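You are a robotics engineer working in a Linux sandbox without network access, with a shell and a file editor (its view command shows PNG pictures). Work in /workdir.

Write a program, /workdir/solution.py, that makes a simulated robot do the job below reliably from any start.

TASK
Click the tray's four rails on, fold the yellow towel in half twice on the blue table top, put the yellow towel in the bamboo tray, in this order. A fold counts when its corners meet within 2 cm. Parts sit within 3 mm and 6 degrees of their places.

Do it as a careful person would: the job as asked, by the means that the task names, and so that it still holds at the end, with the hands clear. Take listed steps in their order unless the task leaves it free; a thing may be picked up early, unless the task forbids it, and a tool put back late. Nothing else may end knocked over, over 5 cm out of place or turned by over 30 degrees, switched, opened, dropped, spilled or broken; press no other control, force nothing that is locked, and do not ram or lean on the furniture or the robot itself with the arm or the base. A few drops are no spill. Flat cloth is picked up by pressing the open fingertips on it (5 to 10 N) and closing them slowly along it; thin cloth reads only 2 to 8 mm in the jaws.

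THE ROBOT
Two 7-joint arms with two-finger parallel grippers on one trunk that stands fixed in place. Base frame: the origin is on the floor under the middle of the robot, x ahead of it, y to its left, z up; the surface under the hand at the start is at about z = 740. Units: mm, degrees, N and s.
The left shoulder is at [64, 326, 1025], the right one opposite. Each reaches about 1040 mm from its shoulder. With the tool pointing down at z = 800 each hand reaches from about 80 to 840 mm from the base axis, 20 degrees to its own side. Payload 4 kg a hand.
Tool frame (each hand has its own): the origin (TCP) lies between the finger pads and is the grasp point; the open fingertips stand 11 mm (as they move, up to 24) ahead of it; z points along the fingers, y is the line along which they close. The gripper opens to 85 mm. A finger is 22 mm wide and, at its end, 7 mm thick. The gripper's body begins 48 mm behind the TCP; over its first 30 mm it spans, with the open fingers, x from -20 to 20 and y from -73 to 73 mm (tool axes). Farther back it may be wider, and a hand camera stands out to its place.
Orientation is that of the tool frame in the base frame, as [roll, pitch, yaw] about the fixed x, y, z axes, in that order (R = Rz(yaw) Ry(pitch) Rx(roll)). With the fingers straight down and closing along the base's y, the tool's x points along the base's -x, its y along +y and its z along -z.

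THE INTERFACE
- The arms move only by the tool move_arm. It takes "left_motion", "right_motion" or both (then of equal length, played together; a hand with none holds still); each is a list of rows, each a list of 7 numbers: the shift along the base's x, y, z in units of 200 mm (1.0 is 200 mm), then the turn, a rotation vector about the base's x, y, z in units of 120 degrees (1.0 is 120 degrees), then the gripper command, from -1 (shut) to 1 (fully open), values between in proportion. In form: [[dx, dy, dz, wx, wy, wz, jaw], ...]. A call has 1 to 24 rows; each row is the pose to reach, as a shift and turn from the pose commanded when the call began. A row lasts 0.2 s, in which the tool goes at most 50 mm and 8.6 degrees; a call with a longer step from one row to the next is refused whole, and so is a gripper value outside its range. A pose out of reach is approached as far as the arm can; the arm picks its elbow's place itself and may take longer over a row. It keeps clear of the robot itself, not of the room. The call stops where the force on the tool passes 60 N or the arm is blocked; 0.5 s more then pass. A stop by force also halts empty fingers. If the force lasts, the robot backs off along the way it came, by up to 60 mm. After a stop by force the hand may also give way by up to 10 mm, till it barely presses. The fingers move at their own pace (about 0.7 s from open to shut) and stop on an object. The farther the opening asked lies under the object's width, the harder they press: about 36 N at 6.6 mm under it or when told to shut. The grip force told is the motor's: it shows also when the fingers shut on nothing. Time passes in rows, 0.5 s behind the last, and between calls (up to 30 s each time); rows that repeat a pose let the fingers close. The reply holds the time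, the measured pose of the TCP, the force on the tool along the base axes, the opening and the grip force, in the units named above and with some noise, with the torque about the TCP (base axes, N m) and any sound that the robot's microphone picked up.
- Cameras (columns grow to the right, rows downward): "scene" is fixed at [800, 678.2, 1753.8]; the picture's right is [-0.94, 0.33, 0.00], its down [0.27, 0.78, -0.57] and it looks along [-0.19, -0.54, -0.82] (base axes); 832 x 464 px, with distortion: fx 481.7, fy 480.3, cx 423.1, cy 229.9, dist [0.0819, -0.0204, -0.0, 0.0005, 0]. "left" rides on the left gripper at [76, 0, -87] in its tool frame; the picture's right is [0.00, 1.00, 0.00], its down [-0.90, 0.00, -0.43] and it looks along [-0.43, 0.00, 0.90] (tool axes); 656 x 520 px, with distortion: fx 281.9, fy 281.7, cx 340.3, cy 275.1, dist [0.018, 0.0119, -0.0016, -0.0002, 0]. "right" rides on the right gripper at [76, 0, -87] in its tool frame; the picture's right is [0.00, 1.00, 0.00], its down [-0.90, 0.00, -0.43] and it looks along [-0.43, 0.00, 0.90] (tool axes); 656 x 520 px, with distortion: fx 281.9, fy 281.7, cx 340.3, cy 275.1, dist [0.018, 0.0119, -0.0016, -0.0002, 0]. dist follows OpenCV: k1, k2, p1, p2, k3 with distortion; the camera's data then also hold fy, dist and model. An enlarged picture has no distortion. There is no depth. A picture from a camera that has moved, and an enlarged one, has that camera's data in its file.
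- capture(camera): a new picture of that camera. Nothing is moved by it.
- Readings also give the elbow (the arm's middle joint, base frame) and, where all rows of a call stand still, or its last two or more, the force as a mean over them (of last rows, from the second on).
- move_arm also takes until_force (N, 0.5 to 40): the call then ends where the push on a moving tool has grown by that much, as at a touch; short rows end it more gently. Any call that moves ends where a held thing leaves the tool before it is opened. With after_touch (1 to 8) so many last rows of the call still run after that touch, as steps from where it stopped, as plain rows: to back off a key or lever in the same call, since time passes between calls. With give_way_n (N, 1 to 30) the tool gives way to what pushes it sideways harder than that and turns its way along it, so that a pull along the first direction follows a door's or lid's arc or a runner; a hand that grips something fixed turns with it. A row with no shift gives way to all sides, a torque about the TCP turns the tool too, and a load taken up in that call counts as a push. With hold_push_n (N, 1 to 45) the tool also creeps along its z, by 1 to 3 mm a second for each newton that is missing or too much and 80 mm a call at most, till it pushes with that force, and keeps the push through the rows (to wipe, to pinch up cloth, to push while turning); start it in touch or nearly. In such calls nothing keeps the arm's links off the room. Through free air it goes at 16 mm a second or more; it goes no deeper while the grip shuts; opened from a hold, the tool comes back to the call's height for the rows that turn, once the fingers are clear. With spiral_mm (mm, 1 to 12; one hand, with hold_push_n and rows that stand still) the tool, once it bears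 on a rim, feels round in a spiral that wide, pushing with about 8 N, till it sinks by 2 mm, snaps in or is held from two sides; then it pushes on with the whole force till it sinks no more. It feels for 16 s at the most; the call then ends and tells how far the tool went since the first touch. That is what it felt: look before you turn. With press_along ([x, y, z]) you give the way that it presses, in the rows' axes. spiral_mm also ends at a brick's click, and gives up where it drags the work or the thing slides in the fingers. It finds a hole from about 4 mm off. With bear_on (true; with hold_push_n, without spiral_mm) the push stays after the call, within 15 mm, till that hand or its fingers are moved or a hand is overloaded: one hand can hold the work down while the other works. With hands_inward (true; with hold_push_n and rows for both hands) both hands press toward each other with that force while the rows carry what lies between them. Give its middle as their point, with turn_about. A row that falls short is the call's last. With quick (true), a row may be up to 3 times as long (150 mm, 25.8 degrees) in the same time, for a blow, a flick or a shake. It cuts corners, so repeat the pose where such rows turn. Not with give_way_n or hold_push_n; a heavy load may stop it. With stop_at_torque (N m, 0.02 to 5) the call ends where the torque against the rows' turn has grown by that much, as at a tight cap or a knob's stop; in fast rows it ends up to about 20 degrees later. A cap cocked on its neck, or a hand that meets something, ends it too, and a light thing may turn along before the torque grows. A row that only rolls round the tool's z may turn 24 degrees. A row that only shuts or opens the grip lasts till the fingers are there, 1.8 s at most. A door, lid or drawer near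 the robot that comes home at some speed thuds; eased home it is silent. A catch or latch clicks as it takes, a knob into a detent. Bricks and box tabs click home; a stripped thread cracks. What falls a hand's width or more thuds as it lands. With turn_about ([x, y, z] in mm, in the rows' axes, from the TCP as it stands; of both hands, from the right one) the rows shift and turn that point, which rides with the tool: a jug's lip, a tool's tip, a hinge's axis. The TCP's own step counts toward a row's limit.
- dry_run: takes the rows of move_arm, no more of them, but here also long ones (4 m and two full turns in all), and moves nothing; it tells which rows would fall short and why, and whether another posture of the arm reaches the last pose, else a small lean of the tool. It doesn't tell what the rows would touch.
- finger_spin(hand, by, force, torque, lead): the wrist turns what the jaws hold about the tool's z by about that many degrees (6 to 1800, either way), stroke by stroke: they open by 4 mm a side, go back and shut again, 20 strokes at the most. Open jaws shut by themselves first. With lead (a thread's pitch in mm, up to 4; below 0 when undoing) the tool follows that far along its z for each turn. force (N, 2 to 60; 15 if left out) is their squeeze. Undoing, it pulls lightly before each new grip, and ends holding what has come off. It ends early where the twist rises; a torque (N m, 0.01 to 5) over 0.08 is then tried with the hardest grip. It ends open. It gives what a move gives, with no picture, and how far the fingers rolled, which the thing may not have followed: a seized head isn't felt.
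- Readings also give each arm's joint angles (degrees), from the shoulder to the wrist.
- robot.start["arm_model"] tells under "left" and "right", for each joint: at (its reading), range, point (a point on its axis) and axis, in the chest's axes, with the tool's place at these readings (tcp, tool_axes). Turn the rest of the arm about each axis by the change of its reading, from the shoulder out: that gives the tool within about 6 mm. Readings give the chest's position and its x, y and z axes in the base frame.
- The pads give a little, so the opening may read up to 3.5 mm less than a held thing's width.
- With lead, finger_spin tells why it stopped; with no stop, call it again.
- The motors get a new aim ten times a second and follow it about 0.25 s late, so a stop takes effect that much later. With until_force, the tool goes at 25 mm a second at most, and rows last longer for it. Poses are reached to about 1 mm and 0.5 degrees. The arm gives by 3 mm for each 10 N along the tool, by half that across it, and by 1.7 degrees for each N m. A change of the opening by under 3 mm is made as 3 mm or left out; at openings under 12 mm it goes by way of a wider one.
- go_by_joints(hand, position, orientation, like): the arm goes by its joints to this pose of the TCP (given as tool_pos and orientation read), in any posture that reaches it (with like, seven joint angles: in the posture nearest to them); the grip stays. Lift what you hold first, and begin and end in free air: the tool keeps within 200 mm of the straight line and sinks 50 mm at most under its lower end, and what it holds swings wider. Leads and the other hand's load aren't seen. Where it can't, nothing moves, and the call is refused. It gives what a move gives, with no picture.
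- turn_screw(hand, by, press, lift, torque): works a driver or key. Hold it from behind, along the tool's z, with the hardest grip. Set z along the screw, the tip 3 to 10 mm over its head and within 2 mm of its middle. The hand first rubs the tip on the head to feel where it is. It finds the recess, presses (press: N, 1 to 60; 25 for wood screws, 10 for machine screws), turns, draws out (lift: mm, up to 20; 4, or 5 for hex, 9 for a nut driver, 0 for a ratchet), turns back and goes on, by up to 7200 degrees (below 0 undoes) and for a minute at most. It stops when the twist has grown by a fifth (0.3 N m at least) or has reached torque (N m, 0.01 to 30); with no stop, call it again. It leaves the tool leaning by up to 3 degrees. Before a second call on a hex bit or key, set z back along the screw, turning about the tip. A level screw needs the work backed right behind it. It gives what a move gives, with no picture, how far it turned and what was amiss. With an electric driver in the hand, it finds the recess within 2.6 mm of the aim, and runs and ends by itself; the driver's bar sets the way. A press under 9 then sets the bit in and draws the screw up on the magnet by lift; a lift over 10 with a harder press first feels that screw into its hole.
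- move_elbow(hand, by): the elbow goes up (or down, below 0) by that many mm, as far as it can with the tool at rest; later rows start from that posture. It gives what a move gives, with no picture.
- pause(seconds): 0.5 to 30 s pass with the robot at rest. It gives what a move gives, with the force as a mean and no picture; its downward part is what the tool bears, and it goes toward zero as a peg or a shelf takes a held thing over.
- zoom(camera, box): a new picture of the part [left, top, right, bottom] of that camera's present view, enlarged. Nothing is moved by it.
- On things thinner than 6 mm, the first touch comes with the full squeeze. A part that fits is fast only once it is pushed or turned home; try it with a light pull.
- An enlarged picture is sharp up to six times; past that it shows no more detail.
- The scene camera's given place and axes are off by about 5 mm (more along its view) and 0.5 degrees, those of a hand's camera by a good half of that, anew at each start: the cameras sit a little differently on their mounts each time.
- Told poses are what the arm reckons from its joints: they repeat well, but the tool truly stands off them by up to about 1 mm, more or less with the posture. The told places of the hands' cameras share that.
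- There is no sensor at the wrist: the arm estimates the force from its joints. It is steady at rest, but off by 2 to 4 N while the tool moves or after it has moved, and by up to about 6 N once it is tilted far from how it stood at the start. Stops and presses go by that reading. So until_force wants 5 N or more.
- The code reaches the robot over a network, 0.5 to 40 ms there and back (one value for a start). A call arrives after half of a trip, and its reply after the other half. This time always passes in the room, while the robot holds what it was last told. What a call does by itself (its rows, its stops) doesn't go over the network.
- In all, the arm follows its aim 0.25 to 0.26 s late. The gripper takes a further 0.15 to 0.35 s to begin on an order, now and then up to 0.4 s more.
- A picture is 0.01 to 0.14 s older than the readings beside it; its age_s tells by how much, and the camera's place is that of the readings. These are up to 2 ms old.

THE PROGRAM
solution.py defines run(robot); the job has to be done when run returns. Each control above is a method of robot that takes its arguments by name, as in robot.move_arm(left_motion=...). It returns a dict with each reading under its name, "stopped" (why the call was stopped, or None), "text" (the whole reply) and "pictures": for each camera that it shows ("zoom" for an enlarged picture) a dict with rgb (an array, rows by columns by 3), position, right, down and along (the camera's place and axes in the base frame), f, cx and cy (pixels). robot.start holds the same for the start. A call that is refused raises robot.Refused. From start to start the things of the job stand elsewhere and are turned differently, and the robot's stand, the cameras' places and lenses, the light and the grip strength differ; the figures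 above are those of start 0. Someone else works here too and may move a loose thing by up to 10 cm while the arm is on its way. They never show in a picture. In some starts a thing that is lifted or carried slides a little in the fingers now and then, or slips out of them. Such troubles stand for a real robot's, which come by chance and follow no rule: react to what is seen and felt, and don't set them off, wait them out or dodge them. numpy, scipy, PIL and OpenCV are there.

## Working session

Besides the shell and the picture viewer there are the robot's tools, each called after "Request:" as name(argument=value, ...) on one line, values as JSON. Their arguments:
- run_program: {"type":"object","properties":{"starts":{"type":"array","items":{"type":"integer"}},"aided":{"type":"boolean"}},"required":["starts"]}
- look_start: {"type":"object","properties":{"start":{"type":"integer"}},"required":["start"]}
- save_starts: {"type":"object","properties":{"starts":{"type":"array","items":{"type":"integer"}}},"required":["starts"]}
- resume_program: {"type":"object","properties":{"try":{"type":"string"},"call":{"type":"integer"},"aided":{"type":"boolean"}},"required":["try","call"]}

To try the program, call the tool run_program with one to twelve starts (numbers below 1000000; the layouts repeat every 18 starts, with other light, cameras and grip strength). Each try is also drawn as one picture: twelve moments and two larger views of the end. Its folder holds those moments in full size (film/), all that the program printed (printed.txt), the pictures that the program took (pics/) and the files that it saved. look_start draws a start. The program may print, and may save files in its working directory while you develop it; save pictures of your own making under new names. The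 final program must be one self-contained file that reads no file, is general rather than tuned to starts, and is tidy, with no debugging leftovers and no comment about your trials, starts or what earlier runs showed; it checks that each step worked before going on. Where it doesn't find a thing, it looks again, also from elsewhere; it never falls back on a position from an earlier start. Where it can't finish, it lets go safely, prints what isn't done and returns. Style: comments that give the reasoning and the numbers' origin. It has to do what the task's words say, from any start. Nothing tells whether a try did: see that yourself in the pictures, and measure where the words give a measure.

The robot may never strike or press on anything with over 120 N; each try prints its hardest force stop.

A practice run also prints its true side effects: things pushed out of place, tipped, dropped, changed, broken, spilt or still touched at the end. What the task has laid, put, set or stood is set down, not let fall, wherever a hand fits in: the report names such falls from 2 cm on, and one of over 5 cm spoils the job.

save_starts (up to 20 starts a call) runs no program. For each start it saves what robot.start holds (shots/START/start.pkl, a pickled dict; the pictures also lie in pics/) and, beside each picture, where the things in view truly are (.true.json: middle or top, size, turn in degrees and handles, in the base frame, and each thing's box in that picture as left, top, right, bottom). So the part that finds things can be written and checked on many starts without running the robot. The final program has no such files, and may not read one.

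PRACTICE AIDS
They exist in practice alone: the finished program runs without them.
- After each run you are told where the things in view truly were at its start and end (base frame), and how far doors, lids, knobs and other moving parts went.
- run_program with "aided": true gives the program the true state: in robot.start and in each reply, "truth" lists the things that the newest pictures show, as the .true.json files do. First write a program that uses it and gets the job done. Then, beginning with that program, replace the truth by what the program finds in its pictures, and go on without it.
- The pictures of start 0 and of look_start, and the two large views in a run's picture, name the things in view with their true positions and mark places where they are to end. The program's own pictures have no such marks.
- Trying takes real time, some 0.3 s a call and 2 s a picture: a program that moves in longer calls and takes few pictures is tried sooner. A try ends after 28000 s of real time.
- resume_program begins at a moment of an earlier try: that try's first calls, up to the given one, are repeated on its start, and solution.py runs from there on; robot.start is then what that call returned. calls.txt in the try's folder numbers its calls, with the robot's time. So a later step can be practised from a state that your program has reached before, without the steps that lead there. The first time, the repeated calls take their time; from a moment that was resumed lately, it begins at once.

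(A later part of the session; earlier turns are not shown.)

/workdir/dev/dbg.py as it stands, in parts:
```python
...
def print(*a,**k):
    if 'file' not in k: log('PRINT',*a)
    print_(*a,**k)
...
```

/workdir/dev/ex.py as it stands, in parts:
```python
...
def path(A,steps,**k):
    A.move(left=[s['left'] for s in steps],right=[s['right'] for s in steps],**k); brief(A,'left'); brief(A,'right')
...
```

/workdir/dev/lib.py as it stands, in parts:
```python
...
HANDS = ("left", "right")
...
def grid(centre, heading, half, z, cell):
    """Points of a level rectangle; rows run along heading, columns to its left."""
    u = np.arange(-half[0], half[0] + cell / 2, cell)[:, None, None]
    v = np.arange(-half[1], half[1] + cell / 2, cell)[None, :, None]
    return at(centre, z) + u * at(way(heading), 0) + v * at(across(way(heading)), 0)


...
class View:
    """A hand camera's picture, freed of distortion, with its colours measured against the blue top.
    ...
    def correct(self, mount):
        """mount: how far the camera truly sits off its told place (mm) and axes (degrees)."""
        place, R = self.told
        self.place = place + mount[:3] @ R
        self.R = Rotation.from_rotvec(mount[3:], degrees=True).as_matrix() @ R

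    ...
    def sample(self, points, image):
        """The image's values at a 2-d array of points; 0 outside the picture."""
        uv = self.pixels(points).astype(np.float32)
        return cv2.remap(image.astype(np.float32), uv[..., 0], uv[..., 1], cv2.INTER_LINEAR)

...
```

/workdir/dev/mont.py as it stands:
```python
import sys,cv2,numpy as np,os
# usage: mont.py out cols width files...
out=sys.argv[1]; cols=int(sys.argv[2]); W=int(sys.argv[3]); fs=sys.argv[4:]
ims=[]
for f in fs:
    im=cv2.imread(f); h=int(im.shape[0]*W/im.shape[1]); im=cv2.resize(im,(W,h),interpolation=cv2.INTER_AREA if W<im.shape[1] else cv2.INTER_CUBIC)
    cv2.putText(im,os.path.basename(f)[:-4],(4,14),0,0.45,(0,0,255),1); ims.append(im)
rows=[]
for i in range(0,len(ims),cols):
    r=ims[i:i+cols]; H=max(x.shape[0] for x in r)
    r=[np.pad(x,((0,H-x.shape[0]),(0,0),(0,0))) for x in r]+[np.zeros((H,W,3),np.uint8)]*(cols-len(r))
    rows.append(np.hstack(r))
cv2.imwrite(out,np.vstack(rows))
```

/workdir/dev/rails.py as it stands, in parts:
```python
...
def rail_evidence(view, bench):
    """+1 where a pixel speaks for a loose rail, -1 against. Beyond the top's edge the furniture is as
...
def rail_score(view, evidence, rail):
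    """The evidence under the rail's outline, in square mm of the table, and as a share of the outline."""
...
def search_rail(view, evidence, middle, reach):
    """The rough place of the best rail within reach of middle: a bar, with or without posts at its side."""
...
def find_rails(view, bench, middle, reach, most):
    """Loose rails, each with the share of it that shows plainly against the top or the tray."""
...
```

```bash
cd /workdir; for s in 85 88; do echo == $s; sed -n '/RAILS DONE/,$p' runs/067_start$s/log.txt | grep -v reset | cut -c1-170 | head -42; done; sed -n 60,154p dev/rails.py
```

```text
== 85
[187 242s] RAILS DONE 13 {'sl': 0.0, 'sz': 20.0, 'slean': 4.0}
[187 242s] > drag_tray [ 530.3 -366.6  151. ]
[206 260s] see 0.23 [[458,59,741],[455,-84,741],[633,-103,741],[579,87,741]] (143 179 198 124 238 211) 0.22 809
[219 279s] see 0.53 [[455,103,741],[472,-74,741],[706,-152,741],[678,270,741]] (178 247 423 279 358 401) 0.51 791
[231 296s] see 0.90 [[393,282,741],[405,-168,741],[675,-159,741],[705,255,741]] (450 270 415 313 523 519) 0.87 766
[243 310s] see 0.91 [[392,271,741],[444,-174,741],[711,-157,741],[706,271,741]] (448 268 428 314 534 516) 0.89 764
[254 324s] < unroll None side 3 [ 5.4  4.6 16.2 23.6] [414.  316.3 429.3 292.2]
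[257 327s] see 0.74 [[393,276,741],[412,-62,741],[713,-54,741],[707,273,741]] (339 301 327 314 460 446) 0.72 768
[273 346s] see 0.96 [[395,274,741],[394,-163,741],[703,-170,741],[707,273,741]] (437 309 443 312 540 537) 0.97 760
[287 364s] see 0.99 [[392,389,741],[399,-66,741],[708,-67,741],[707,386,741]] (455 309 453 315 555 547) 0.99 748
[301 381s] see 0.99 [[390,388,741],[399,-66,741],[709,-66,741],[706,387,741]] (454 310 453 316 555 547) 0.99 748
[315 396s] see 0.99 [[389,387,741],[400,-65,741],[709,-65,741],[706,388,741]] (452 309 453 317 554 547) 0.99 748
[329 413s] see 0.99 [[390,389,741],[400,-65,741],[709,-65,741],[706,388,741]] (454 309 453 316 555 547) 0.99 748
[343 430s] see 0.99 [[389,388,741],[400,-65,741],[710,-64,741],[706,389,741]] (453 310 453 317 554 547) 0.99 748
[357 447s] see 0.99 [[391,390,741],[400,-65,741],[710,-64,741],[706,389,741]] (455 310 453 315 555 547) 0.99 748
[371 463s] see 0.99 [[388,388,741],[401,-65,741],[710,-63,741],[705,390,741]] (453 309 453 317 554 547) 0.99 748
[386 485s] see 0.99 [[389,389,741],[401,-65,741],[710,-63,741],[705,390,741]] (454 309 453 316 554 547) 1.00 748
[400 502s] see 0.99 [[390,390,741],[401,-65,741],[710,-63,741],[705,390,741]] (455 309 453 315 555 547) 1.00 748
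[414 518s] see 0.99 [[389,389,741],[401,-65,741],[710,-63,741],[707,389,741]] (454 309 452 318 554 547) 0.99 748
[428 535s] see 0.99 [[389,389,741],[401,-65,741],[710,-63,741],[706,389,741]] (454 309 452 317 554 547) 0.99 748
[442 550s] see 0.99 [[389,388,741],[401,-65,741],[710,-63,741],[706,389,741]] (453 309 452 317 554 547) 0.99 748
[456 567s] see 0.99 [[389,388,741],[401,-65,741],[710,-63,741],[706,389,741]] (453 309 452 317 554 547) 0.99 748
[470 585s] see 0.99 [[390,390,741],[401,-65,741],[710,-63,741],[705,389,741]] (455 309 452 315 555 546) 1.00 748
[485 606s] see 0.99 [[389,388,741],[401,-65,741],[710,-63,741],[705,390,741]] (453 309 453 316 554 547) 0.99 748
[499 624s] see 0.99 [[391,390,741],[401,-65,741],[710,-63,741],[705,390,741]] (455 309 453 314 554 547) 1.00 748
[513 641s] see 0.99 [[389,389,741],[401,-64,741],[710,-63,741],[706,390,741]] (453 309 453 317 554 547) 0.99 748
[527 658s] see 0.99 [[390,388,741],[401,-64,741],[710,-63,741],[705,390,741]] (452 309 453 315 553 546) 0.99 748
[538 671s] FAILED Traceback (most recent call last):
  File "solution.py", line 1735, in run
    towel_stage(A)
    ~~~~~~~~~~~^^^
  File "solution.py", line 1716, in towel_stage
    C,S=spread(A); log('SPREAD',S.lengths,S.faults,S.skew)
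        ~~~~~~^^^
  File "solution.py", line 1305, in spread
    raise Stuck("the towel would not lie flat")
<run_path>.Stuck: the towel would not lie flat

== 88
[170 252s] RAILS DONE 16 {}
[170 252s] > drag_tray [ 558.6 -363.6  100.8]
[183 270s] see 0.25 [[663,98,741],[650,-60,741],[835,-84,744],[811,103,741]] (159 187 189 148 250 229) 0.25 806
[200 292s] see 0.43 [[591,91,741],[651,-39,741],[855,-80,741],[826,293,741]] (143 208 374 310 315 375) 0.43 792
[218 316s] see 0.63 [[438,280,741],[586,0,741],[830,-37,741],[745,285,741]] (317 247 333 307 504 326) 0.62 780
[235 334s] see 0.75 [[513,302,741],[593,-35,741],[825,-142,741],[807,231,741]] (346 255 373 302 543 341) 0.74 774
[250 352s] see 1.00 [[429,295,741],[429,-158,741],[735,-159,741],[737,287,741]] (453 306 446 308 547 541) 0.98 748
[262 367s] see 1.01 [[429,294,741],[431,-158,741],[742,-158,741],[743,293,741]] (452 311 451 314 550 548) 0.99 746
[274 382s] see 1.01 [[430,295,741],[430,-158,741],[742,-158,741],[743,293,741]] (453 312 451 313 550 549) 0.99 745
[286 396s] see 1.01 [[430,295,741],[431,-159,741],[743,-159,742],[743,293,741]] (454 312 452 313 551 549) 0.99 745
[298 408s] see 1.01 [[430,293,741],[430,-159,741],[743,-159,742],[743,293,741]] (452 313 452 313 550 550) 0.99 745
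[310 423s] see 1.01 [[430,294,741],[430,-159,741],[743,-159,742],[744,292,741]] (453 313 451 314 551 550) 0.99 745
[322 436s] see 1.01 [[430,293,741],[430,-159,741],[743,-159,742],[744,292,741]] (452 313 451 314 550 550) 0.99 745
[334 451s] see 1.01 [[430,293,741],[430,-159,741],[743,-159,742],[744,292,741]] (452 313 451 314 550 550) 0.98 745
[346 464s] see 1.01 [[430,293,741],[430,-159,741],[743,-159,742],[744,292,741]] (452 313 451 314 550 550) 0.99 745
[358 478s] see 1.01 [[430,293,741],[430,-159,741],[743,-159,742],[743,293,741]] (452 313 452 313 550 550) 0.99 745
[372 496s] see 1.01 [[431,294,741],[430,-159,741],[743,-159,742],[743,292,741]] (453 313 451 312 550 549) 0.98 745
[386 518s] see 1.01 [[431,294,741],[430,-159,741],[745,-158,743],[743,292,741]] (453 315 450 312 550 549) 0.98 745
[400 535s] see 1.01 [[430,293,741],[430,-159,741],[745,-158,743],[745,293,741]] (452 315 451 315 550 551) 0.98 745
[414 557s] see 1.01 [[430,293,741],[431,-159,741],[745,-159,744],[745,293,741]] (452 314 452 315 551 550) 0.98 745
[428 575s] see 1.01 [[431,295,741],[431,-159,741],[745,-159,744],[745,293,741]] (454 314 452 314 552 550) 0.97 745
[443 598s] see 1.01 [[431,295,741],[431,-159,741],[744,-159,743],[745,293,741]] (454 313 452 314 551 550) 0.97 745
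[457 619s] see 1.01 [[430,293,741],[431,-159,741],[744,-159,743],[744,294,741]] (452 313 453 314 550 551) 0.98 745
[472 643s] see 1.01 [[430,293,741],[431,-159,741],[744,-159,742],[744,294,741]] (452 313 453 314 550 551) 0.98 745
[486 662s] see 1.01 [[430,294,741],[431,-159,741],[744,-159,742],[745,294,741]] (453 313 453 315 551 551) 0.98 745
[498 674s] see 1.01 [[430,294,741],[431,-159,741],[744,-159,742],[745,294,741]] (453 313 453 315 551 551) 0.98 745
[507 684s] FAILED Traceback (most recent call last):
  File "solution.py", line 1735, in run
    towel_stage(A)
    ~~~~~~~~~~~^^^
  File "solution.py", line 1716, in towel_stage
    C,S=spread(A); log('SPREAD',S.lengths,S.faults,S.skew)
        ~~~~~~^^^
  File "solution.py", line 1305, in spread
    raise Stuck("the towel would not lie flat")
<run_path>.Stuck: the towel would not lie flat

def rail_evidence(view, bench):
    """+1 where a pixel speaks for a loose rail, -1 against. Beyond the top's edge the furniture is as
    brown as a rail, so that colour counts for nothing there."""
    # The side edges are taken from this very picture: they must be right to a pixel or two.
    rough = view.region(grid(bench.table, 0, TABLE_HALF + [-10, 10], TABLE_Z, 4.0).reshape(-1, 3))
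    top = np.zeros(view.seen.shape, np.uint8)
    blue = cv2.findNonZero(cv2.morphologyEx((view.blue & rough).astype(np.uint8), cv2.MORPH_OPEN, disc(2)))
    if blue is not None:
        cv2.fillConvexPoly(top, cv2.convexHull(blue), 1)
    colour = rail_coloured(view)
    # Stripes in the shade of the towel's folds can look brown, but they are thinner than a rail.
    stripe = 5.0 * view.K[0, 0] / (view.place[2] - TABLE_Z)
    colour[cv2.morphologyEx((view.yellow - view.red > 0.25).astype(np.uint8), cv2.MORPH_CLOSE, disc(stripe)) > 0] = 0
    evidence = (colour * cv2.erode(top, disc(1)) - (1 - colour) * view.seen).astype(np.float32)
    for k in bench.filled:
        blank(evidence, view, seated_rail(bench.tray, k))
    return evidence


def rail_score(view, evidence, rail):
    """The evidence under the rail's outline, in square mm of the table, and as a share of the outline."""
    window, cover = rail_mask(view, rail)
    total = float((evidence[window] * cover).sum())
    ray = rail.middle - view.place
    pixel = (ray @ view.R[2]) ** 3 / abs(ray[2]) / view.K[0, 0] ** 2
    return total * pixel, total / max(cover.sum(), 1.0)


def fit_rail(sights, guess, highest=TABLE_Z):
    """The rail near guess, in whichever way it lies, that best explains the pictures (each with its
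    evidence; the first is the one from above). Its underside lies no higher than highest."""
    def merit(rail):
        masks = [rail_mask(view, rail) for view, _ in sights]
        return sum((evidence[window] * cover).sum() for (_, evidence), (window, cover) in zip(sights, masks))

    def neighbours(rail, step):
        for s in (step, -step):
            yield from (rail._replace(middle=rail.middle + s * at(way(rail.heading + a), 0)) for a in (0, 90))
            yield rail._replace(heading=rail.heading + 0.6 * s)
            if len(sights) > 1 and TABLE_Z - 2 * OFF_HEIGHT < foot_of(rail) + s < highest + 2 * OFF_HEIGHT:
                yield rail._replace(middle=rail.middle + s * UP)
            if highest > TABLE_Z:
                yield rail._replace(pitch=rail.pitch + s)

    fits, ray = [], guess.middle - sights[0][0].place
    for roll, turn in ((UPRIGHT, 0), (LYING, 0), (LYING, 180), (OVERTURNED, 0)):
        slack = 1.5 * OFF_HEIGHT * (len(sights) > 1)
        heights = np.arange(TABLE_Z - slack, highest + slack + 1, 4.0) + BAR_HEIGHT[roll]
        rail = max((Rail(guess.middle + ray * (z - guess.middle[2]) / ray[2], guess.heading + turn, length, roll)
                    for z in heights for length in {guess.length, SHORT}), key=merit)
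        best = merit(rail)
        for step in (6.0, 3.0, 1.5, 0.7):
            for _ in range(8):
                score, better = max(((merit(r), r) for r in neighbours(rail, step)), key=lambda fit: fit[0])
                if score <= best:
                    break
                best, rail = score, better
        fits.append((best, rail))
    return max(fits, key=lambda fit: fit[0])[1]


def search_rail(view, evidence, middle, reach):
    """The rough place of the best rail within reach of middle: a bar, with or without posts at its side."""
    cell, best = 2.5, (-np.inf, None)
    flat = view.sample(grid(middle, 0, (reach + LONG / 2,) * 2, TABLE_Z + 12, cell), evidence)
    n = len(flat)
    too_far = np.hypot(*(np.indices((n, n)) - (n - 1) / 2)) * cell > reach
    for heading in np.arange(0.0, 180.0, 3.0):
        turned = cv2.warpAffine(flat, cv2.getRotationMatrix2D(((n - 1) / 2, (n - 1) / 2), -heading, 1.0), (n, n))
        post = cv2.boxFilter(turned, -1, (5, 5), normalize=False)
        for length in (SHORT, LONG):
            end = int((length / 2 - POST_IN) / cell)
            pair = np.roll(post, end, 0) + np.roll(post, -end, 0)
            score = (cv2.boxFilter(turned, -1, (5, int(length / cell) - 1), normalize=False)
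                     + np.maximum(np.roll(pair, 5, 1), np.roll(pair, -5, 1)).clip(0))
            score[too_far] = -np.inf
            i, j = np.unravel_index(score.argmax(), score.shape)
            if score[i, j] > best[0]:
                u, v = (np.array([i, j]) - (n - 1) / 2) * cell
                xy = middle + u * way(heading) + v * across(way(heading))
                best = (score[i, j], Rail(at(xy, TABLE_Z + BAR_HEIGHT[LYING]), heading, length, LYING))
    return best[1]


def find_rails(view, bench, middle, reach, most):
    """Loose rails, each with the share of it that shows plainly against the top or the tray."""
    evidence, found = rail_evidence(view, bench), []
    while len(found) < most:
        rail = fit_rail([(view, evidence)], search_rail(view, evidence, middle, reach))
        area, share = rail_score(view, evidence, rail)
        if area < 150:      # two posts alone show 400 square mm
            break
        found.append((rail, share))
        blank(evidence, view, rail)
    return found
```

```bash
cd /workdir; grep -v reset runs/067_start92/log.txt | cut -c1-200 | head -50
```

```text
[20 32s] < calibrate_on_tray None [ 658.1 -402.2   59.5] [-1.4 -0.8  2.2 -0.4  0.3  0.1] table [ 668. -124.]
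[24 36s] > drag_tray [ 625.8 -397.7   59.5]
[44 60s] < measure_rail None right true None
[50 64s] < measure_rail None right true None
[56 70s] < measure_rail ([446.6 -66.6 747.5] 264.5 140.0 90.0 0.00) left true ([451. -65. 747.] -96.0 90)
[56 70s] > hand_over ([446.6 -66.6 747.5] 264.5 140.0 90.0 0.00)
[66 88s] > seat_rail 140.0
[68 91s] < rail_in_hand -13.6 true (-12.6 0.14 16.0 1) tray [ 627.  -395.9   60.2] ([ 626. -397.  758.] -30.0 0)
[71 96s]   heard  snap
[85 111s] < measure_rail None right true None
[91 115s] < measure_rail ([716.  106.1 747.5] 207.9 140.0 90.0 0.00) left true ([720.  97. 747.] -152.0 90)
[91 115s] > hand_over ([716.  106.1 747.5] 207.9 140.0 90.0 0.00)
[97 123s]   STOP stopped in row 3 (left hand): the held thing left the tool thud
[97 124s] PRINT Trying again, because stopped in row 3 (left hand): the held thing left the tool
[109 135s] < measure_rail None right true None
[115 140s] < measure_rail ([709.5  89.9 747.5] 201.0 140.0 90.0 0.00) left true ([712.  81. 747.] -160.0 90)
[115 140s] > hand_over ([709.5  89.9 747.5] 201.0 140.0 90.0 0.00)
[126 159s] > seat_rail 140.0
[129 165s] < rail_in_hand -9.80 true (-9.41 -0.68 18.4 0) tray [ 627.1 -396.    60. ] ([ 626. -397.  758.] -30.0 0)
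[132 170s]   heard  snap
[146 187s] < measure_rail None right true None
[152 191s] < measure_rail ([520.1 315.  747.5] 1.80 210.0 90.0 0.00) left true ([519. 318. 747.] 91.0 90)
[152 191s] > hand_over ([520.1 315.  747.5] 1.80 210.0 90.0 0.00)
[162 207s] > seat_rail 210.0
[166 213s] < rail_in_hand -11.1 true (-12.2 -0.58 17.6 0) tray [ 627.4 -396.3   60. ] ([ 627. -397.  758.] -30.0 0)
[169 219s]   heard  snap
[184 238s] < measure_rail None right true None
[193 247s] < measure_rail None right true None
[205 260s] < measure_rail None right true None
[208 262s] PRINT Trying again, because no loose rail was found
[218 270s] < measure_rail None right true None
[227 277s] < measure_rail None right true None
[239 290s] < measure_rail None right true None
[242 292s] PRINT Trying again, because no loose rail was found
[252 301s] < measure_rail None right true None
[261 309s] < measure_rail None right true None
[273 321s] < measure_rail None right true None
[276 324s] PRINT Trying again, because no loose rail was found
[286 332s] < measure_rail None right true None
[295 341s] < measure_rail None right true None
[307 354s] < measure_rail None right true None
[310 356s] PRINT Trying again, because no loose rail was found
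[320 365s] < measure_rail None right true None
[329 374s] < measure_rail None right true None
[342 388s] < measure_rail None right true None
[345 391s] PRINT Trying again, because no loose rail was found
[355 400s] < measure_rail None right true None
[364 410s] < measure_rail None right true None
[376 423s] < measure_rail None right true None
[379 425s] PRINT Trying again, because no loose rail was found
```

```bash
cd /workdir; python3 - <<'EOF'
import pickle,glob,re
for s in (85,88):
    fs=sorted(glob.glob(f'runs/067_start{s}/state?*.pkl'),key=lambda f:int(re.findall(r'\d+',f)[-1]))
    for f in fs[:10]:
        d=pickle.load(open(f,'rb')); print(f,d['tray'].round(),d['table'],d['towel'])
EOF
grep -n "capture" runs/067_start92/calls.txt | sed -n '40,70p' | cut -c1-80; ls runs/067_start92/pics | grep png | sed -n '40,64p' | tr '\n' ' '
```

```text
runs/067_start85/state187.pkl [ 530. -330.  151.] [568. -60.] None
runs/067_start85/state206.pkl [ 531. -366.  152.] [568. -60.] [522.46810611 -41.08513263]
runs/067_start85/state219.pkl [ 530. -367.  152.] [568. -60.] [598.65479082  39.02601889]
runs/067_start85/state231.pkl [ 531. -367.  152.] [568. -60.] [537.13622642  55.81924528]
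runs/067_start85/state243.pkl [ 530. -367.  152.] [568. -60.] [551.41765218  59.62423752]
runs/067_start85/state257.pkl [ 531. -368.  152.] [568. -60.] [551.27583826 103.10565488]
runs/067_start85/state273.pkl [552. -45. 179.] [568. -60.] [549.68120983  52.85849891]
runs/067_start85/state287.pkl [553.  49. 180.] [568. -60.] [549.88505548 160.22000288]
runs/067_start85/state301.pkl [552.  52. 180.] [568. -60.] [549.54075136 160.31488385]
runs/067_start85/state315.pkl [553.  52. 180.] [568. -60.] [549.77081304 161.36452186]
runs/067_start88/state170.pkl [ 559. -291.  101.] [720. -12.] None
runs/067_start88/state183.pkl [ 558. -361.  102.] [720. -12.] [740.27367467 -14.02061622]
runs/067_start88/state200.pkl [ 558. -362.  103.] [720. -12.] [744.22433611  78.09235038]
runs/067_start88/state218.pkl [ 558. -361.  102.] [720. -12.] [658.78088368 135.92434626]
runs/067_start88/state235.pkl [ 558. -362.  103.] [720. -12.] [688.30649034 103.7228934 ]
runs/067_start88/state250.pkl [ 559. -362.  103.] [720. -12.] [582.98062136  64.44088523]
runs/067_start88/state262.pkl [ 559. -361.  103.] [720. -12.] [586.28482241  65.79861638]
runs/067_start88/state274.pkl [ 558. -362.  103.] [720. -12.] [586.44603023  65.17311907]
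runs/067_start88/state286.pkl [ 558. -361.  103.] [720. -12.] [586.32590302  65.78791286]
runs/067_start88/state298.pkl [ 557. -362.  103.] [720. -12.] [586.71566557  65.20928726]
166:166 213.2 s capture
177:177 231.8 s capture
178:178 231.9 s capture
181:181 235.4 s capture
184:184 237.8 s capture
187:187 241.3 s capture
190:190 244.8 s capture
193:193 247.2 s capture
196:196 249.5 s capture
199:199 253.5 s capture
202:202 257.5 s capture
205:205 259.9 s capture
208:208 261.9 s capture
211:211 264.8 s capture
212:212 264.9 s capture
215:215 268.0 s capture
218:218 269.8 s capture
221:221 272.7 s capture
224:224 275.7 s capture
227:227 277.3 s capture
230:230 279.6 s capture
233:233 283.6 s capture
236:236 287.5 s capture
239:239 289.9 s capture
242:242 291.9 s capture
245:245 295.2 s capture
246:246 295.3 s capture
249:249 299.0 s capture
252:252 300.6 s capture
255:255 304.1 s capture
258:258 306.9 s capture
1039_left.png 1042_right.png 1045_right.png 1048_right.png 104_left.png 1051_left.png 1052_right.png 1055_right.png 1058_right.png 1061_left.png 1066_right.png 1069_right.png 1072_right.png 1075_left.png 1078_right.png 1081_right.png 1084_right.png 1087_left.png 1088_right.png 108_left.png 1091_right.png 1094_right.png 1097_left.png 1100_right.png 1103_right.png 
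```

```bash
cd /workdir; P=runs/067_start92/pics; ls $P | grep png | sort -n | sed -n '38,56p' | tr '\n' ' '; python3 dev/mont.py pics/m.png 3 520 $(ls $P | grep png | sort -n | awk -F_ '$1>=178 && $1<=200' | head -6 | sed "s|^|$P/|")
```

```text
168_right.png 171_right.png 174_left.png 177_left.png 191_right.png 193_right.png 206_left.png 207_right.png 210_right.png 213_right.png 216_left.png 220_right.png 223_right.png 226_right.png 229_left.png 233_right.png 236_right.png 239_right.png 242_left.png 
```

View /workdir/pics/m.png

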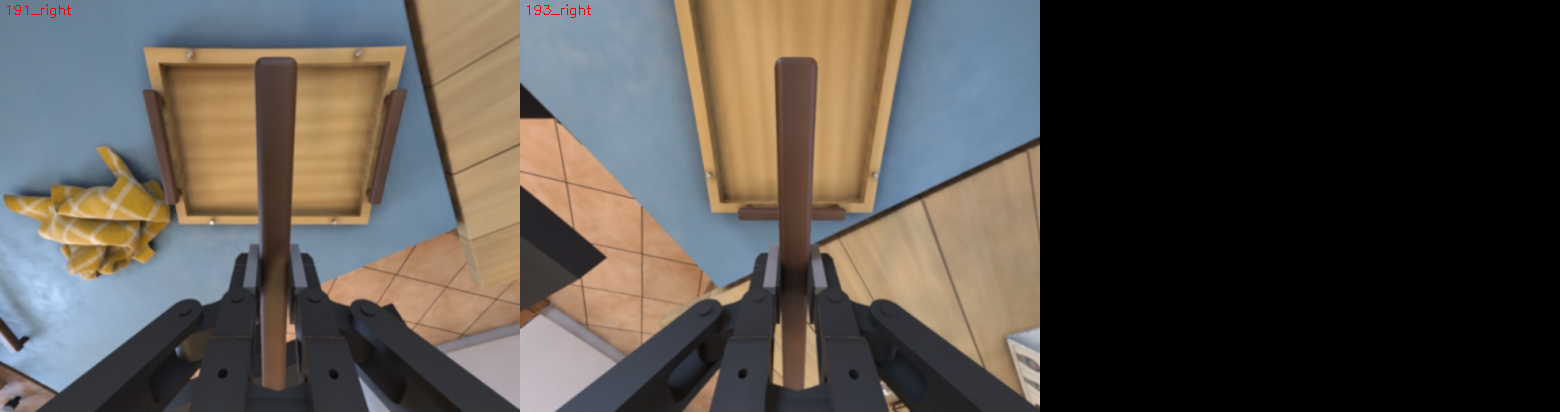

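```bash
cd /workdir; P=runs/067_start92/pics; python3 dev/mont.py pics/m.png 3 520 $P/206_left.png $P/207_right.png $P/210_right.png $P/213_right.png $P/216_left.png $P/220_right.png
```

```text
(no output)
```

View /workdir/pics/m.png

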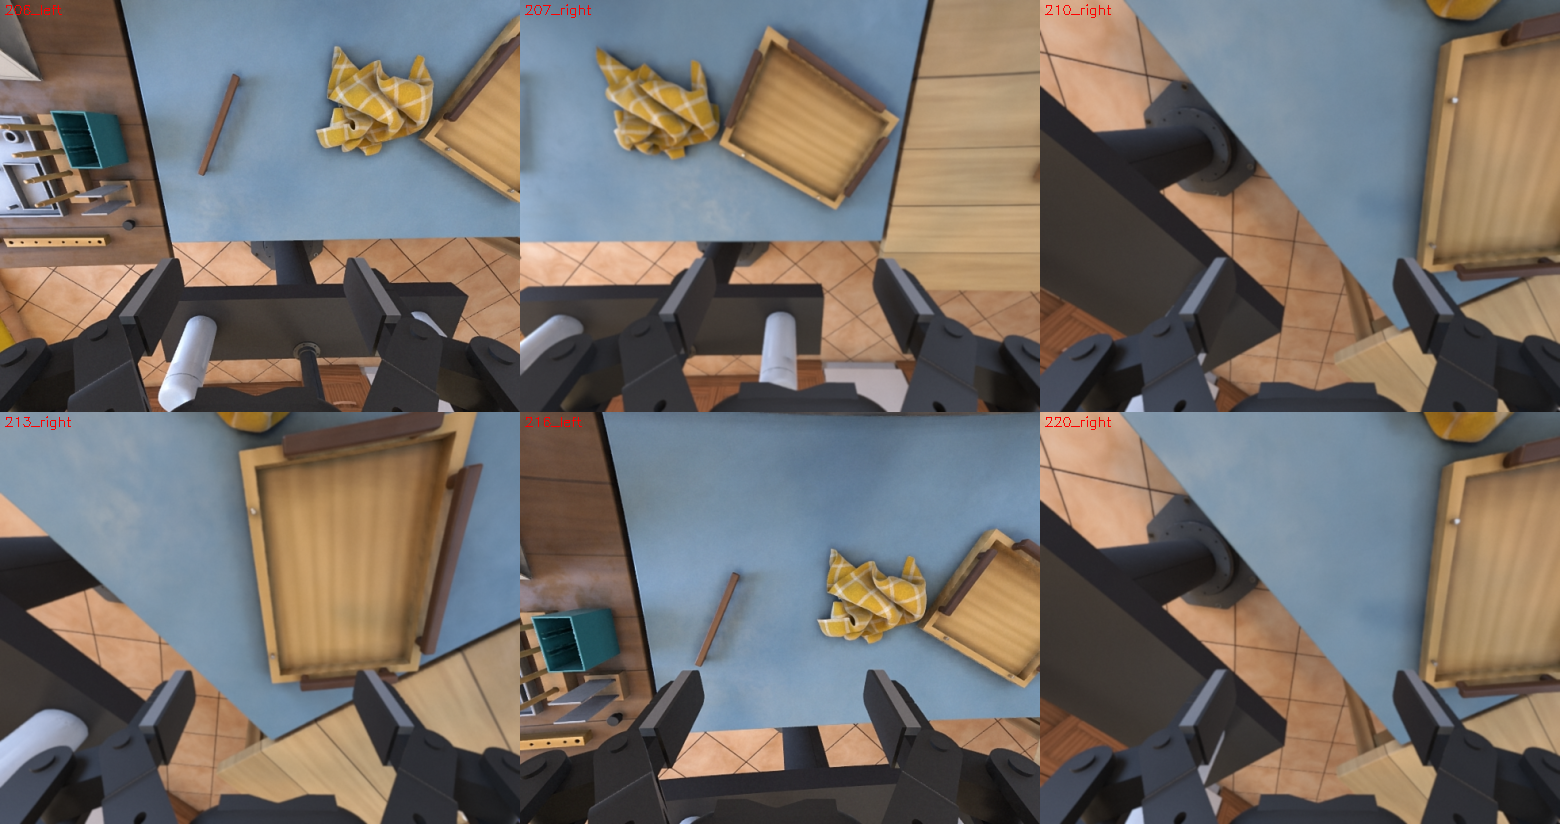

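```bash
cd /workdir; cat dev/off.py dev/ld.py; cat > /tmp/t.py <<'EOF'
import json,cv2,numpy as np
src=''.join(open(f'/workdir/dev/{f}.py').read() for f in 'lib tray rails railwork towel towelwork foldwork'.split()); exec(src)
def load(f,mount=np.zeros(6),op=85,tint=None):
    j=json.load(open(f+'.json')); j['rgb']=cv2.imread(f+'.png')[...,::-1]; return View(j,mount,op,tint)
class B: pass
b=B(); b.table=np.array([668.,-124]); b.tray=np.array([627.4,-396.3,60.]); b.filled={0,2,3}
np.set_printoptions(precision=2,suppress=True)
out=[]
for n in ('206_left','207_right','216_left'):
    v=load('/workdir/runs/067_start92/pics/'+n); print(n,v.tint,v.place)
    L=grid((629,225),-26,(90,12),759,3.)
    print(v.sample(L,v.red).mean(0),v.sample(L,v.yellow).mean(0))
    for f in find_rails(v,b,v.place[:2]-[60,0],450,3): print(f, rail_score(v,rail_evidence(v,b),f[0]))
    out.append(((rail_evidence(v,b)+1)*127).astype(np.uint8))
cv2.imwrite('/workdir/pics/m.png',np.hstack(out))
EOF
python3 /tmp/t.py
```

```text
import json,glob,os,sys,pickle
import cv2,numpy as np
np.set_printoptions(precision=1,suppress=True,linewidth=200)
def loadpic(png):
    d=json.load(open(png[:-4]+'.json')); d['rgb']=cv2.imread(png)[...,::-1].copy(); return d
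def show(name,ims,cols=3):
    ims=[(im if im.ndim==3 else np.dstack([im]*3)) for im in ims]
    ims=[(im*255 if im.dtype==bool else im).astype(np.uint8) for im in ims]
    H=max(i.shape[0] for i in ims); W=max(i.shape[1] for i in ims)
    ims=[np.pad(i,((0,H-i.shape[0]),(0,W-i.shape[1]),(0,0))) for i in ims]
    cols=min(cols,len(ims))
    ims+= [np.zeros((H,W,3),np.uint8)]*(-len(ims)%cols)
    cv2.imwrite('/workdir/pics/'+name+'.png',np.vstack([np.hstack(ims[i:i+cols]) for i in range(0,len(ims),cols)])[...,::-1])
import sys; sys.path.insert(0,'/workdir/dev')
from off import *
for _f in ('lib','tray','rails','towel'):
    if os.path.exists(f'/workdir/dev/{_f}.py'): exec(compile(open(f'/workdir/dev/{_f}.py').read(),_f,'exec'))
def truths(s):
    T={}
    for c in ('scene','left','right'):
        for t in json.load(open(f'/workdir/shots/{s}/pics/000_{c}.true.json'))['things']:
            T[(t['name'],tuple(t.get('centre',t.get('top'))))]=t
    return list(T.values())
206_left [-0.17 -0.14] [ 630.1  129.2 1268.8]
[0.02 0.02 0.11 0.37 0.47 0.47 0.46 0.38 0.17] [-0.01 -0.02  0.03  0.22  0.34  0.35  0.33  0.21  0.05]
(Rail(middle=array([630.13, 230.78, 746.  ]), heading=np.float64(153.9), length=210.0, roll=180.0, pitch=0.0), np.float32(0.85700446)) (np.float64(3217.324043322892), np.float32(0.85700446))
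207_right [-0.17 -0.13] [ 646.8 -362.8 1267.9]
[0. 0. 0. 0. 0. 0. 0. 0. 0.] [0. 0. 0. 0. 0. 0. 0. 0. 0.]
216_left [-0.17 -0.14] [ 724.   109.6 1217. ]
[0.04 0.05 0.18 0.42 0.46 0.46 0.44 0.3  0.11] [0.01 0.01 0.08 0.29 0.36 0.36 0.31 0.14 0.03]
(Rail(middle=array([627.13, 230.31, 746.  ]), heading=np.float64(153.9), length=210.0, roll=180.0, pitch=0.0), np.float32(0.80967474)) (np.float64(3072.4050115970817), np.float32(0.80967474))
```

View /workdir/pics/m.png

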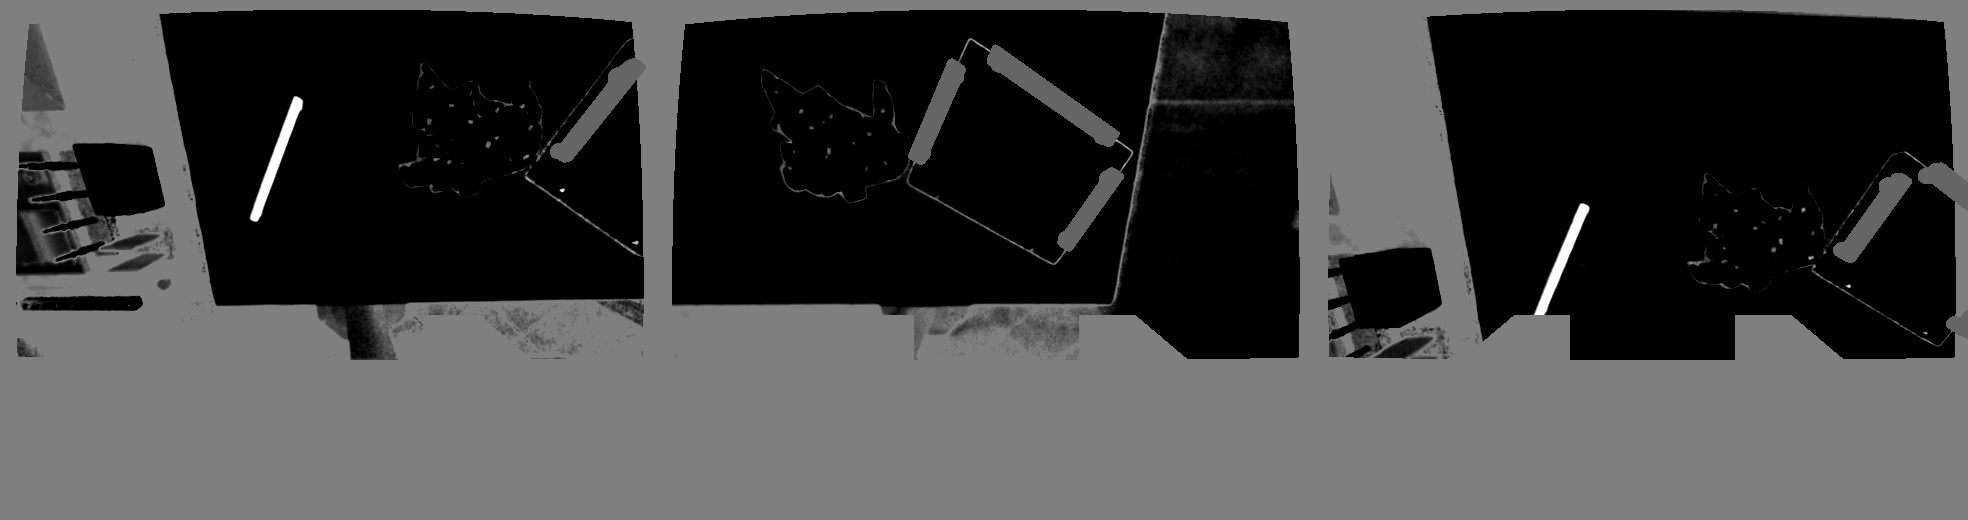

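```bash
cd /workdir; for n in 210_right 213_right 220_right; do python3 -c "
import json;j=json.load(open('runs/067_start92/pics/$n.json'));print(j['position'],j['along'])"; done; cat >> /tmp/t.py <<'EOF'
print('---')
for filled in ({0,2,3},{0,1,2}):
  b.filled=filled
  for n in ('206_left','216_left'):
    v=load('/workdir/runs/067_start92/pics/'+n)
    ev=rail_evidence(v,b); print(search_rail(v,ev,v.place[:2]-[60,0],450))
    for dz in (0,-8,8):
        v.correct(np.array([0,0,dz,0,0,0.])); print(dz,find_rails(v,b,v.place[:2]-[60,0],450,1))
EOF
python3 /tmp/t.py | sed -n '/---/,$p' | cut -c1-200; sed -n '176,190p' runs/067_start92/joints.txt | cut -c1-150;  grep -n "^18[0-9] \|^17[5-9] " runs/067_start92/joints.txt | cut -c1-150
```

```text
[450.5, -177.0, 1057.9] [-0.2537, -0.3438, -0.9042]
[593.0, -283.0, 1056.6] [-0.2606, -0.3481, -0.9005]
[456.0, -166.5, 1056.4] [-0.2638, -0.3459, -0.9004]
---
Rail(middle=array([630.13, 230.49, 747.5 ]), heading=np.float64(153.0), length=210.0, roll=90.0, pitch=0.0)
0 [(Rail(middle=array([630.13, 230.78, 746.  ]), heading=np.float64(153.9), length=210.0, roll=180.0, pitch=0.0), np.float32(0.85700446))]
-8 [(Rail(middle=array([633.72, 229.56, 760.  ]), heading=np.float64(153.9), length=210.0, roll=0.0, pitch=0.0), np.float32(0.8306769))]
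8 [(Rail(middle=array([625.73, 229.42, 746.  ]), heading=np.float64(153.9), length=210.0, roll=180.0, pitch=0.0), np.float32(0.8209258))]
Rail(middle=array([629.12, 228.38, 747.5 ]), heading=np.float64(153.0), length=210.0, roll=90.0, pitch=0.0)
0 [(Rail(middle=array([627.13, 230.31, 746.  ]), heading=np.float64(153.9), length=210.0, roll=180.0, pitch=0.0), np.float32(0.80967474))]
-8 [(Rail(middle=array([629.55, 229.82, 760.  ]), heading=np.float64(153.9), length=210.0, roll=0.0, pitch=0.0), np.float32(0.82133687))]
8 [(Rail(middle=array([624.74, 229.19, 746.  ]), heading=np.float64(153.9), length=210.0, roll=180.0, pitch=0.0), np.float32(0.8002506))]
Rail(middle=array([630.13, 230.49, 747.5 ]), heading=np.float64(153.0), length=210.0, roll=90.0, pitch=0.0)
0 [(Rail(middle=array([630.13, 230.78, 746.  ]), heading=np.float64(153.9), length=210.0, roll=180.0, pitch=0.0), np.float32(0.85700446))]
-8 [(Rail(middle=array([633.72, 229.56, 760.  ]), heading=np.float64(153.9), length=210.0, roll=0.0, pitch=0.0), np.float32(0.8306769))]
8 [(Rail(middle=array([625.73, 229.42, 746.  ]), heading=np.float64(153.9), length=210.0, roll=180.0, pitch=0.0), np.float32(0.8209258))]
Rail(middle=array([629.12, 228.38, 747.5 ]), heading=np.float64(153.0), length=210.0, roll=90.0, pitch=0.0)
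0 [(Rail(middle=array([627.13, 230.31, 746.  ]), heading=np.float64(153.9), length=210.0, roll=180.0, pitch=0.0), np.float32(0.80967474))]
-8 [(Rail(middle=array([629.55, 229.82, 760.  ]), heading=np.float64(153.9), length=210.0, roll=0.0, pitch=0.0), np.float32(0.82133687))]
8 [(Rail(middle=array([624.74, 229.19, 746.  ]), heading=np.float64(153.9), length=210.0, roll=180.0, pitch=0.0), np.float32(0.8002506))]
391 move_arm 438 [667, 104, 1118] [19, 42, -6, 32, 5, 94, -22] [330, 245, 1336] [401, -401, 1021] [0, 7, 14, 104, -2, 69, 14] [115, -336, 1442]
394 move_arm 442 [401, 398, 1019] [-13, 7, -1, 104, 0, 69, 12] [111, 347, 1442] [410, -224, 969] [14, 13, -3, 107, 1, 60, 34] [150, -313, 1436]
397 move_arm 444 [398, 401, 1020] [-13, 7, -1, 104, 0, 69, 12] [109, 347, 1442] [552, -333, 972] [1, 28, 3, 83, -1, 69, 54] [259, -331, 1396]
400 move_arm 447 [400, 400, 1020] [-13, 7, -1, 104, 0, 69, 12] [111, 347, 1442] [688, -325, 1121] [4, 43, 14, 30, -10, 100, 3] [346, -316, 1333]
403 move_arm 451 [473, -64, 1129] [38, 38, -16, 37, 10, 103, -48] [269, 175, 1355] [401, -400, 1020] [1, 7, 15, 104, -2, 69, 14] [114, -334, 1442]
406 move_arm 455 [400, 400, 1019] [-13, 7, -2, 104, 0, 69, 11] [111, 348, 1442] [422, -259, 971] [12, 13, 2, 107, 0, 60, 29] [153, -315, 1435]
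409 move_arm 458 [400, 400, 1020] [-13, 7, -2, 104, 0, 69, 11] [111, 348, 1442] [538, -394, 970] [-3, 27, 8, 85, -4, 68, 52] [252, -345, 1399]
412 move_arm 460 [400, 401, 1021] [-14, 7, -2, 104, 0, 69, 12] [111, 348, 1442] [533, -505, 1129] [-11, 27, 18, 56, -8, 97, 26] [250, -372, 1398]
415 move_arm 463 [559, 127, 1177] [18, 32, -10, 39, 6, 105, -25] [273, 265, 1382] [573, -362, 1178] [3, 29, 16, 44, -8, 106, 8] [265, -324, 1393]
419 move_arm 467 [401, 400, 1020] [-15, 8, -4, 104, 0, 69, 11] [111, 349, 1442] [415, -215, 970] [20, 14, 3, 106, -1, 61, 35] [156, -300, 1433]
422 move_arm 468 [399, 399, 1020] [-15, 7, -4, 104, 0, 69, 12] [109, 349, 1442] [558, -324, 970] [4, 29, 6, 82, -3, 69, 54] [265, -320, 1392]
425 move_arm 472 [666, 105, 1119] [18, 42, -8, 33, 6, 94, -23] [329, 249, 1338] [399, -400, 1020] [4, 7, 18, 104, -2, 69, 14] [113, -332, 1442]
428 move_arm 476 [400, 399, 1019] [-18, 8, -7, 103, 1, 69, 11] [113, 353, 1442] [407, -228, 970] [17, 12, 1, 108, 0, 60, 37] [145, -309, 1436]
431 move_arm 478 [399, 400, 1020] [-18, 7, -7, 104, 1, 69, 10] [109, 351, 1442] [550, -338, 970] [4, 28, 7, 84, -3, 69, 56] [259, -323, 1395]
434 move_arm 481 [400, 400, 1020] [-18, 8, -7, 104, 1, 69, 10] [110, 352, 1442] [688, -326, 1123] [5, 42, 18, 30, -13, 100, 4] [345, -310, 1334]
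106:176 move_arm 232 [559, 128, 1177] [21, 32, -2, 39, 2, 105, -22] [268, 255, 1383] [573, -363, 1178] [7, 29, 25, 44, -13, 106, 11] [267, -311, 1390]
107:180 move_arm 235 [401, 400, 1020] [-7, 7, 6, 104, -1, 69, 13] [112, 342, 1442] [405, -238, 971] [22, 11, 9, 109, -2, 60, 41] [139, -304, 1437]
108:183 move_arm 238 [400, 400, 1020] [-7, 7, 6, 104, -1, 69, 13] [112, 342, 1442] [547, -345, 970] [7, 28, 14, 84, -7, 69, 61] [258, -310, 1396]
109:186 move_arm 241 [666, 103, 1117] [20, 42, -1, 34, 0, 93, -21] [324, 238, 1339] [400, -401, 1021] [11, 7, 26, 105, -3, 69, 16] [114, -326, 1442]
110:189 move_arm 245 [401, 399, 1020] [-8, 7, 5, 104, -1, 69, 13] [113, 342, 1442] [409, -228, 970] [23, 13, 9, 107, -2, 61, 40] [147, -298, 1435]
```

```bash
cd /workdir; cat > /tmp/t2.py <<'EOF'
exec(open('/tmp/t.py').read().split('out=[]')[0])
import glob,os
for s in (92,84,85,89,90):
  for hand in HANDS:
    fs=sorted(glob.glob(f'/workdir/runs/067_start{s}/pics/*_{hand}.png'),key=lambda f:int(os.path.basename(f).split('_')[0]))
    tint=None; o=[]
    for f in fs[:8]:
        if os.path.basename(f).startswith('000'): continue
        v=load(f[:-4],tint=tint); tint=v.tint; o.append(os.path.basename(f)[:3]+str(tint))
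    print(s,hand,*o)
EOF
python3 /tmp/t2.py
```

```text
92 left 006[-0.17 -0.14] 027[-0.17 -0.14] 044[-0.17 -0.14] 062[-0.17 -0.14] 066[-0.18 -0.14] 093[-0.17 -0.14] 104[-0.18 -0.14]
92 right 007[-0.16 -0.13] 010[-0.16 -0.12] 013[-0.16 -0.12] 017[-0.18 -0.13] 020[-0.16 -0.13] 024[-0.15 -0.12] 028[-0.16 -0.13]
84 left 006[-0.13 -0.04] 027[-0.12 -0.04] 032[-0.13 -0.04] 035[-0.12 -0.04] 065[-0.13 -0.04] 070[-0.13 -0.04] 074[-0.12 -0.04]
84 right 007[-0.14 -0.05] 010[-0.14 -0.05] 013[-0.13 -0.04] 017[-0.16 -0.07] 020[-0.13 -0.05] 024[-0.14 -0.05] 028[-0.14 -0.06]
85 left 006[-0.16 -0.14] 027[-0.16 -0.14] 032[-0.17 -0.15] 036[-0.16 -0.14] 063[-0.16 -0.14] 068[-0.15 -0.13] 072[-0.15 -0.13]
85 right 007[-0.13 -0.15] 010[-0.13 -0.15] 013[-0.12 -0.14] 017[-0.13 -0.15] 020[-0.11 -0.14] 024[-0.12 -0.13] 028[-0.13 -0.15]
89 left 006[-0.34 -0.27] 028[-0.33 -0.26] 032[-0.32 -0.25] 036[-0.33 -0.26] 048[-0.33 -0.26] 052[-0.32 -0.25] 056[-0.33 -0.26]
89 right 007[-0.17 -0.17] 010[-0.16 -0.14] 014[-0.16 -0.16] 017[-0.17 -0.17] 021[-0.16 -0.16] 024[-0.15 -0.15] 029[-0.16 -0.16]
90 left 006[-0.15 -0.16] 028[-0.15 -0.16] 033[-0.15 -0.16] 036[-0.15 -0.16] 066[-0.15 -0.16] 071[-0.15 -0.16] 075[-0.15 -0.16]
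90 right 007[-0.24 -0.24] 010[-0.25 -0.24] 014[-0.24 -0.24] 017[-0.25 -0.24] 021[-0.23 -0.23] 024[-0.24 -0.24] 029[-0.24 -0.24]
```

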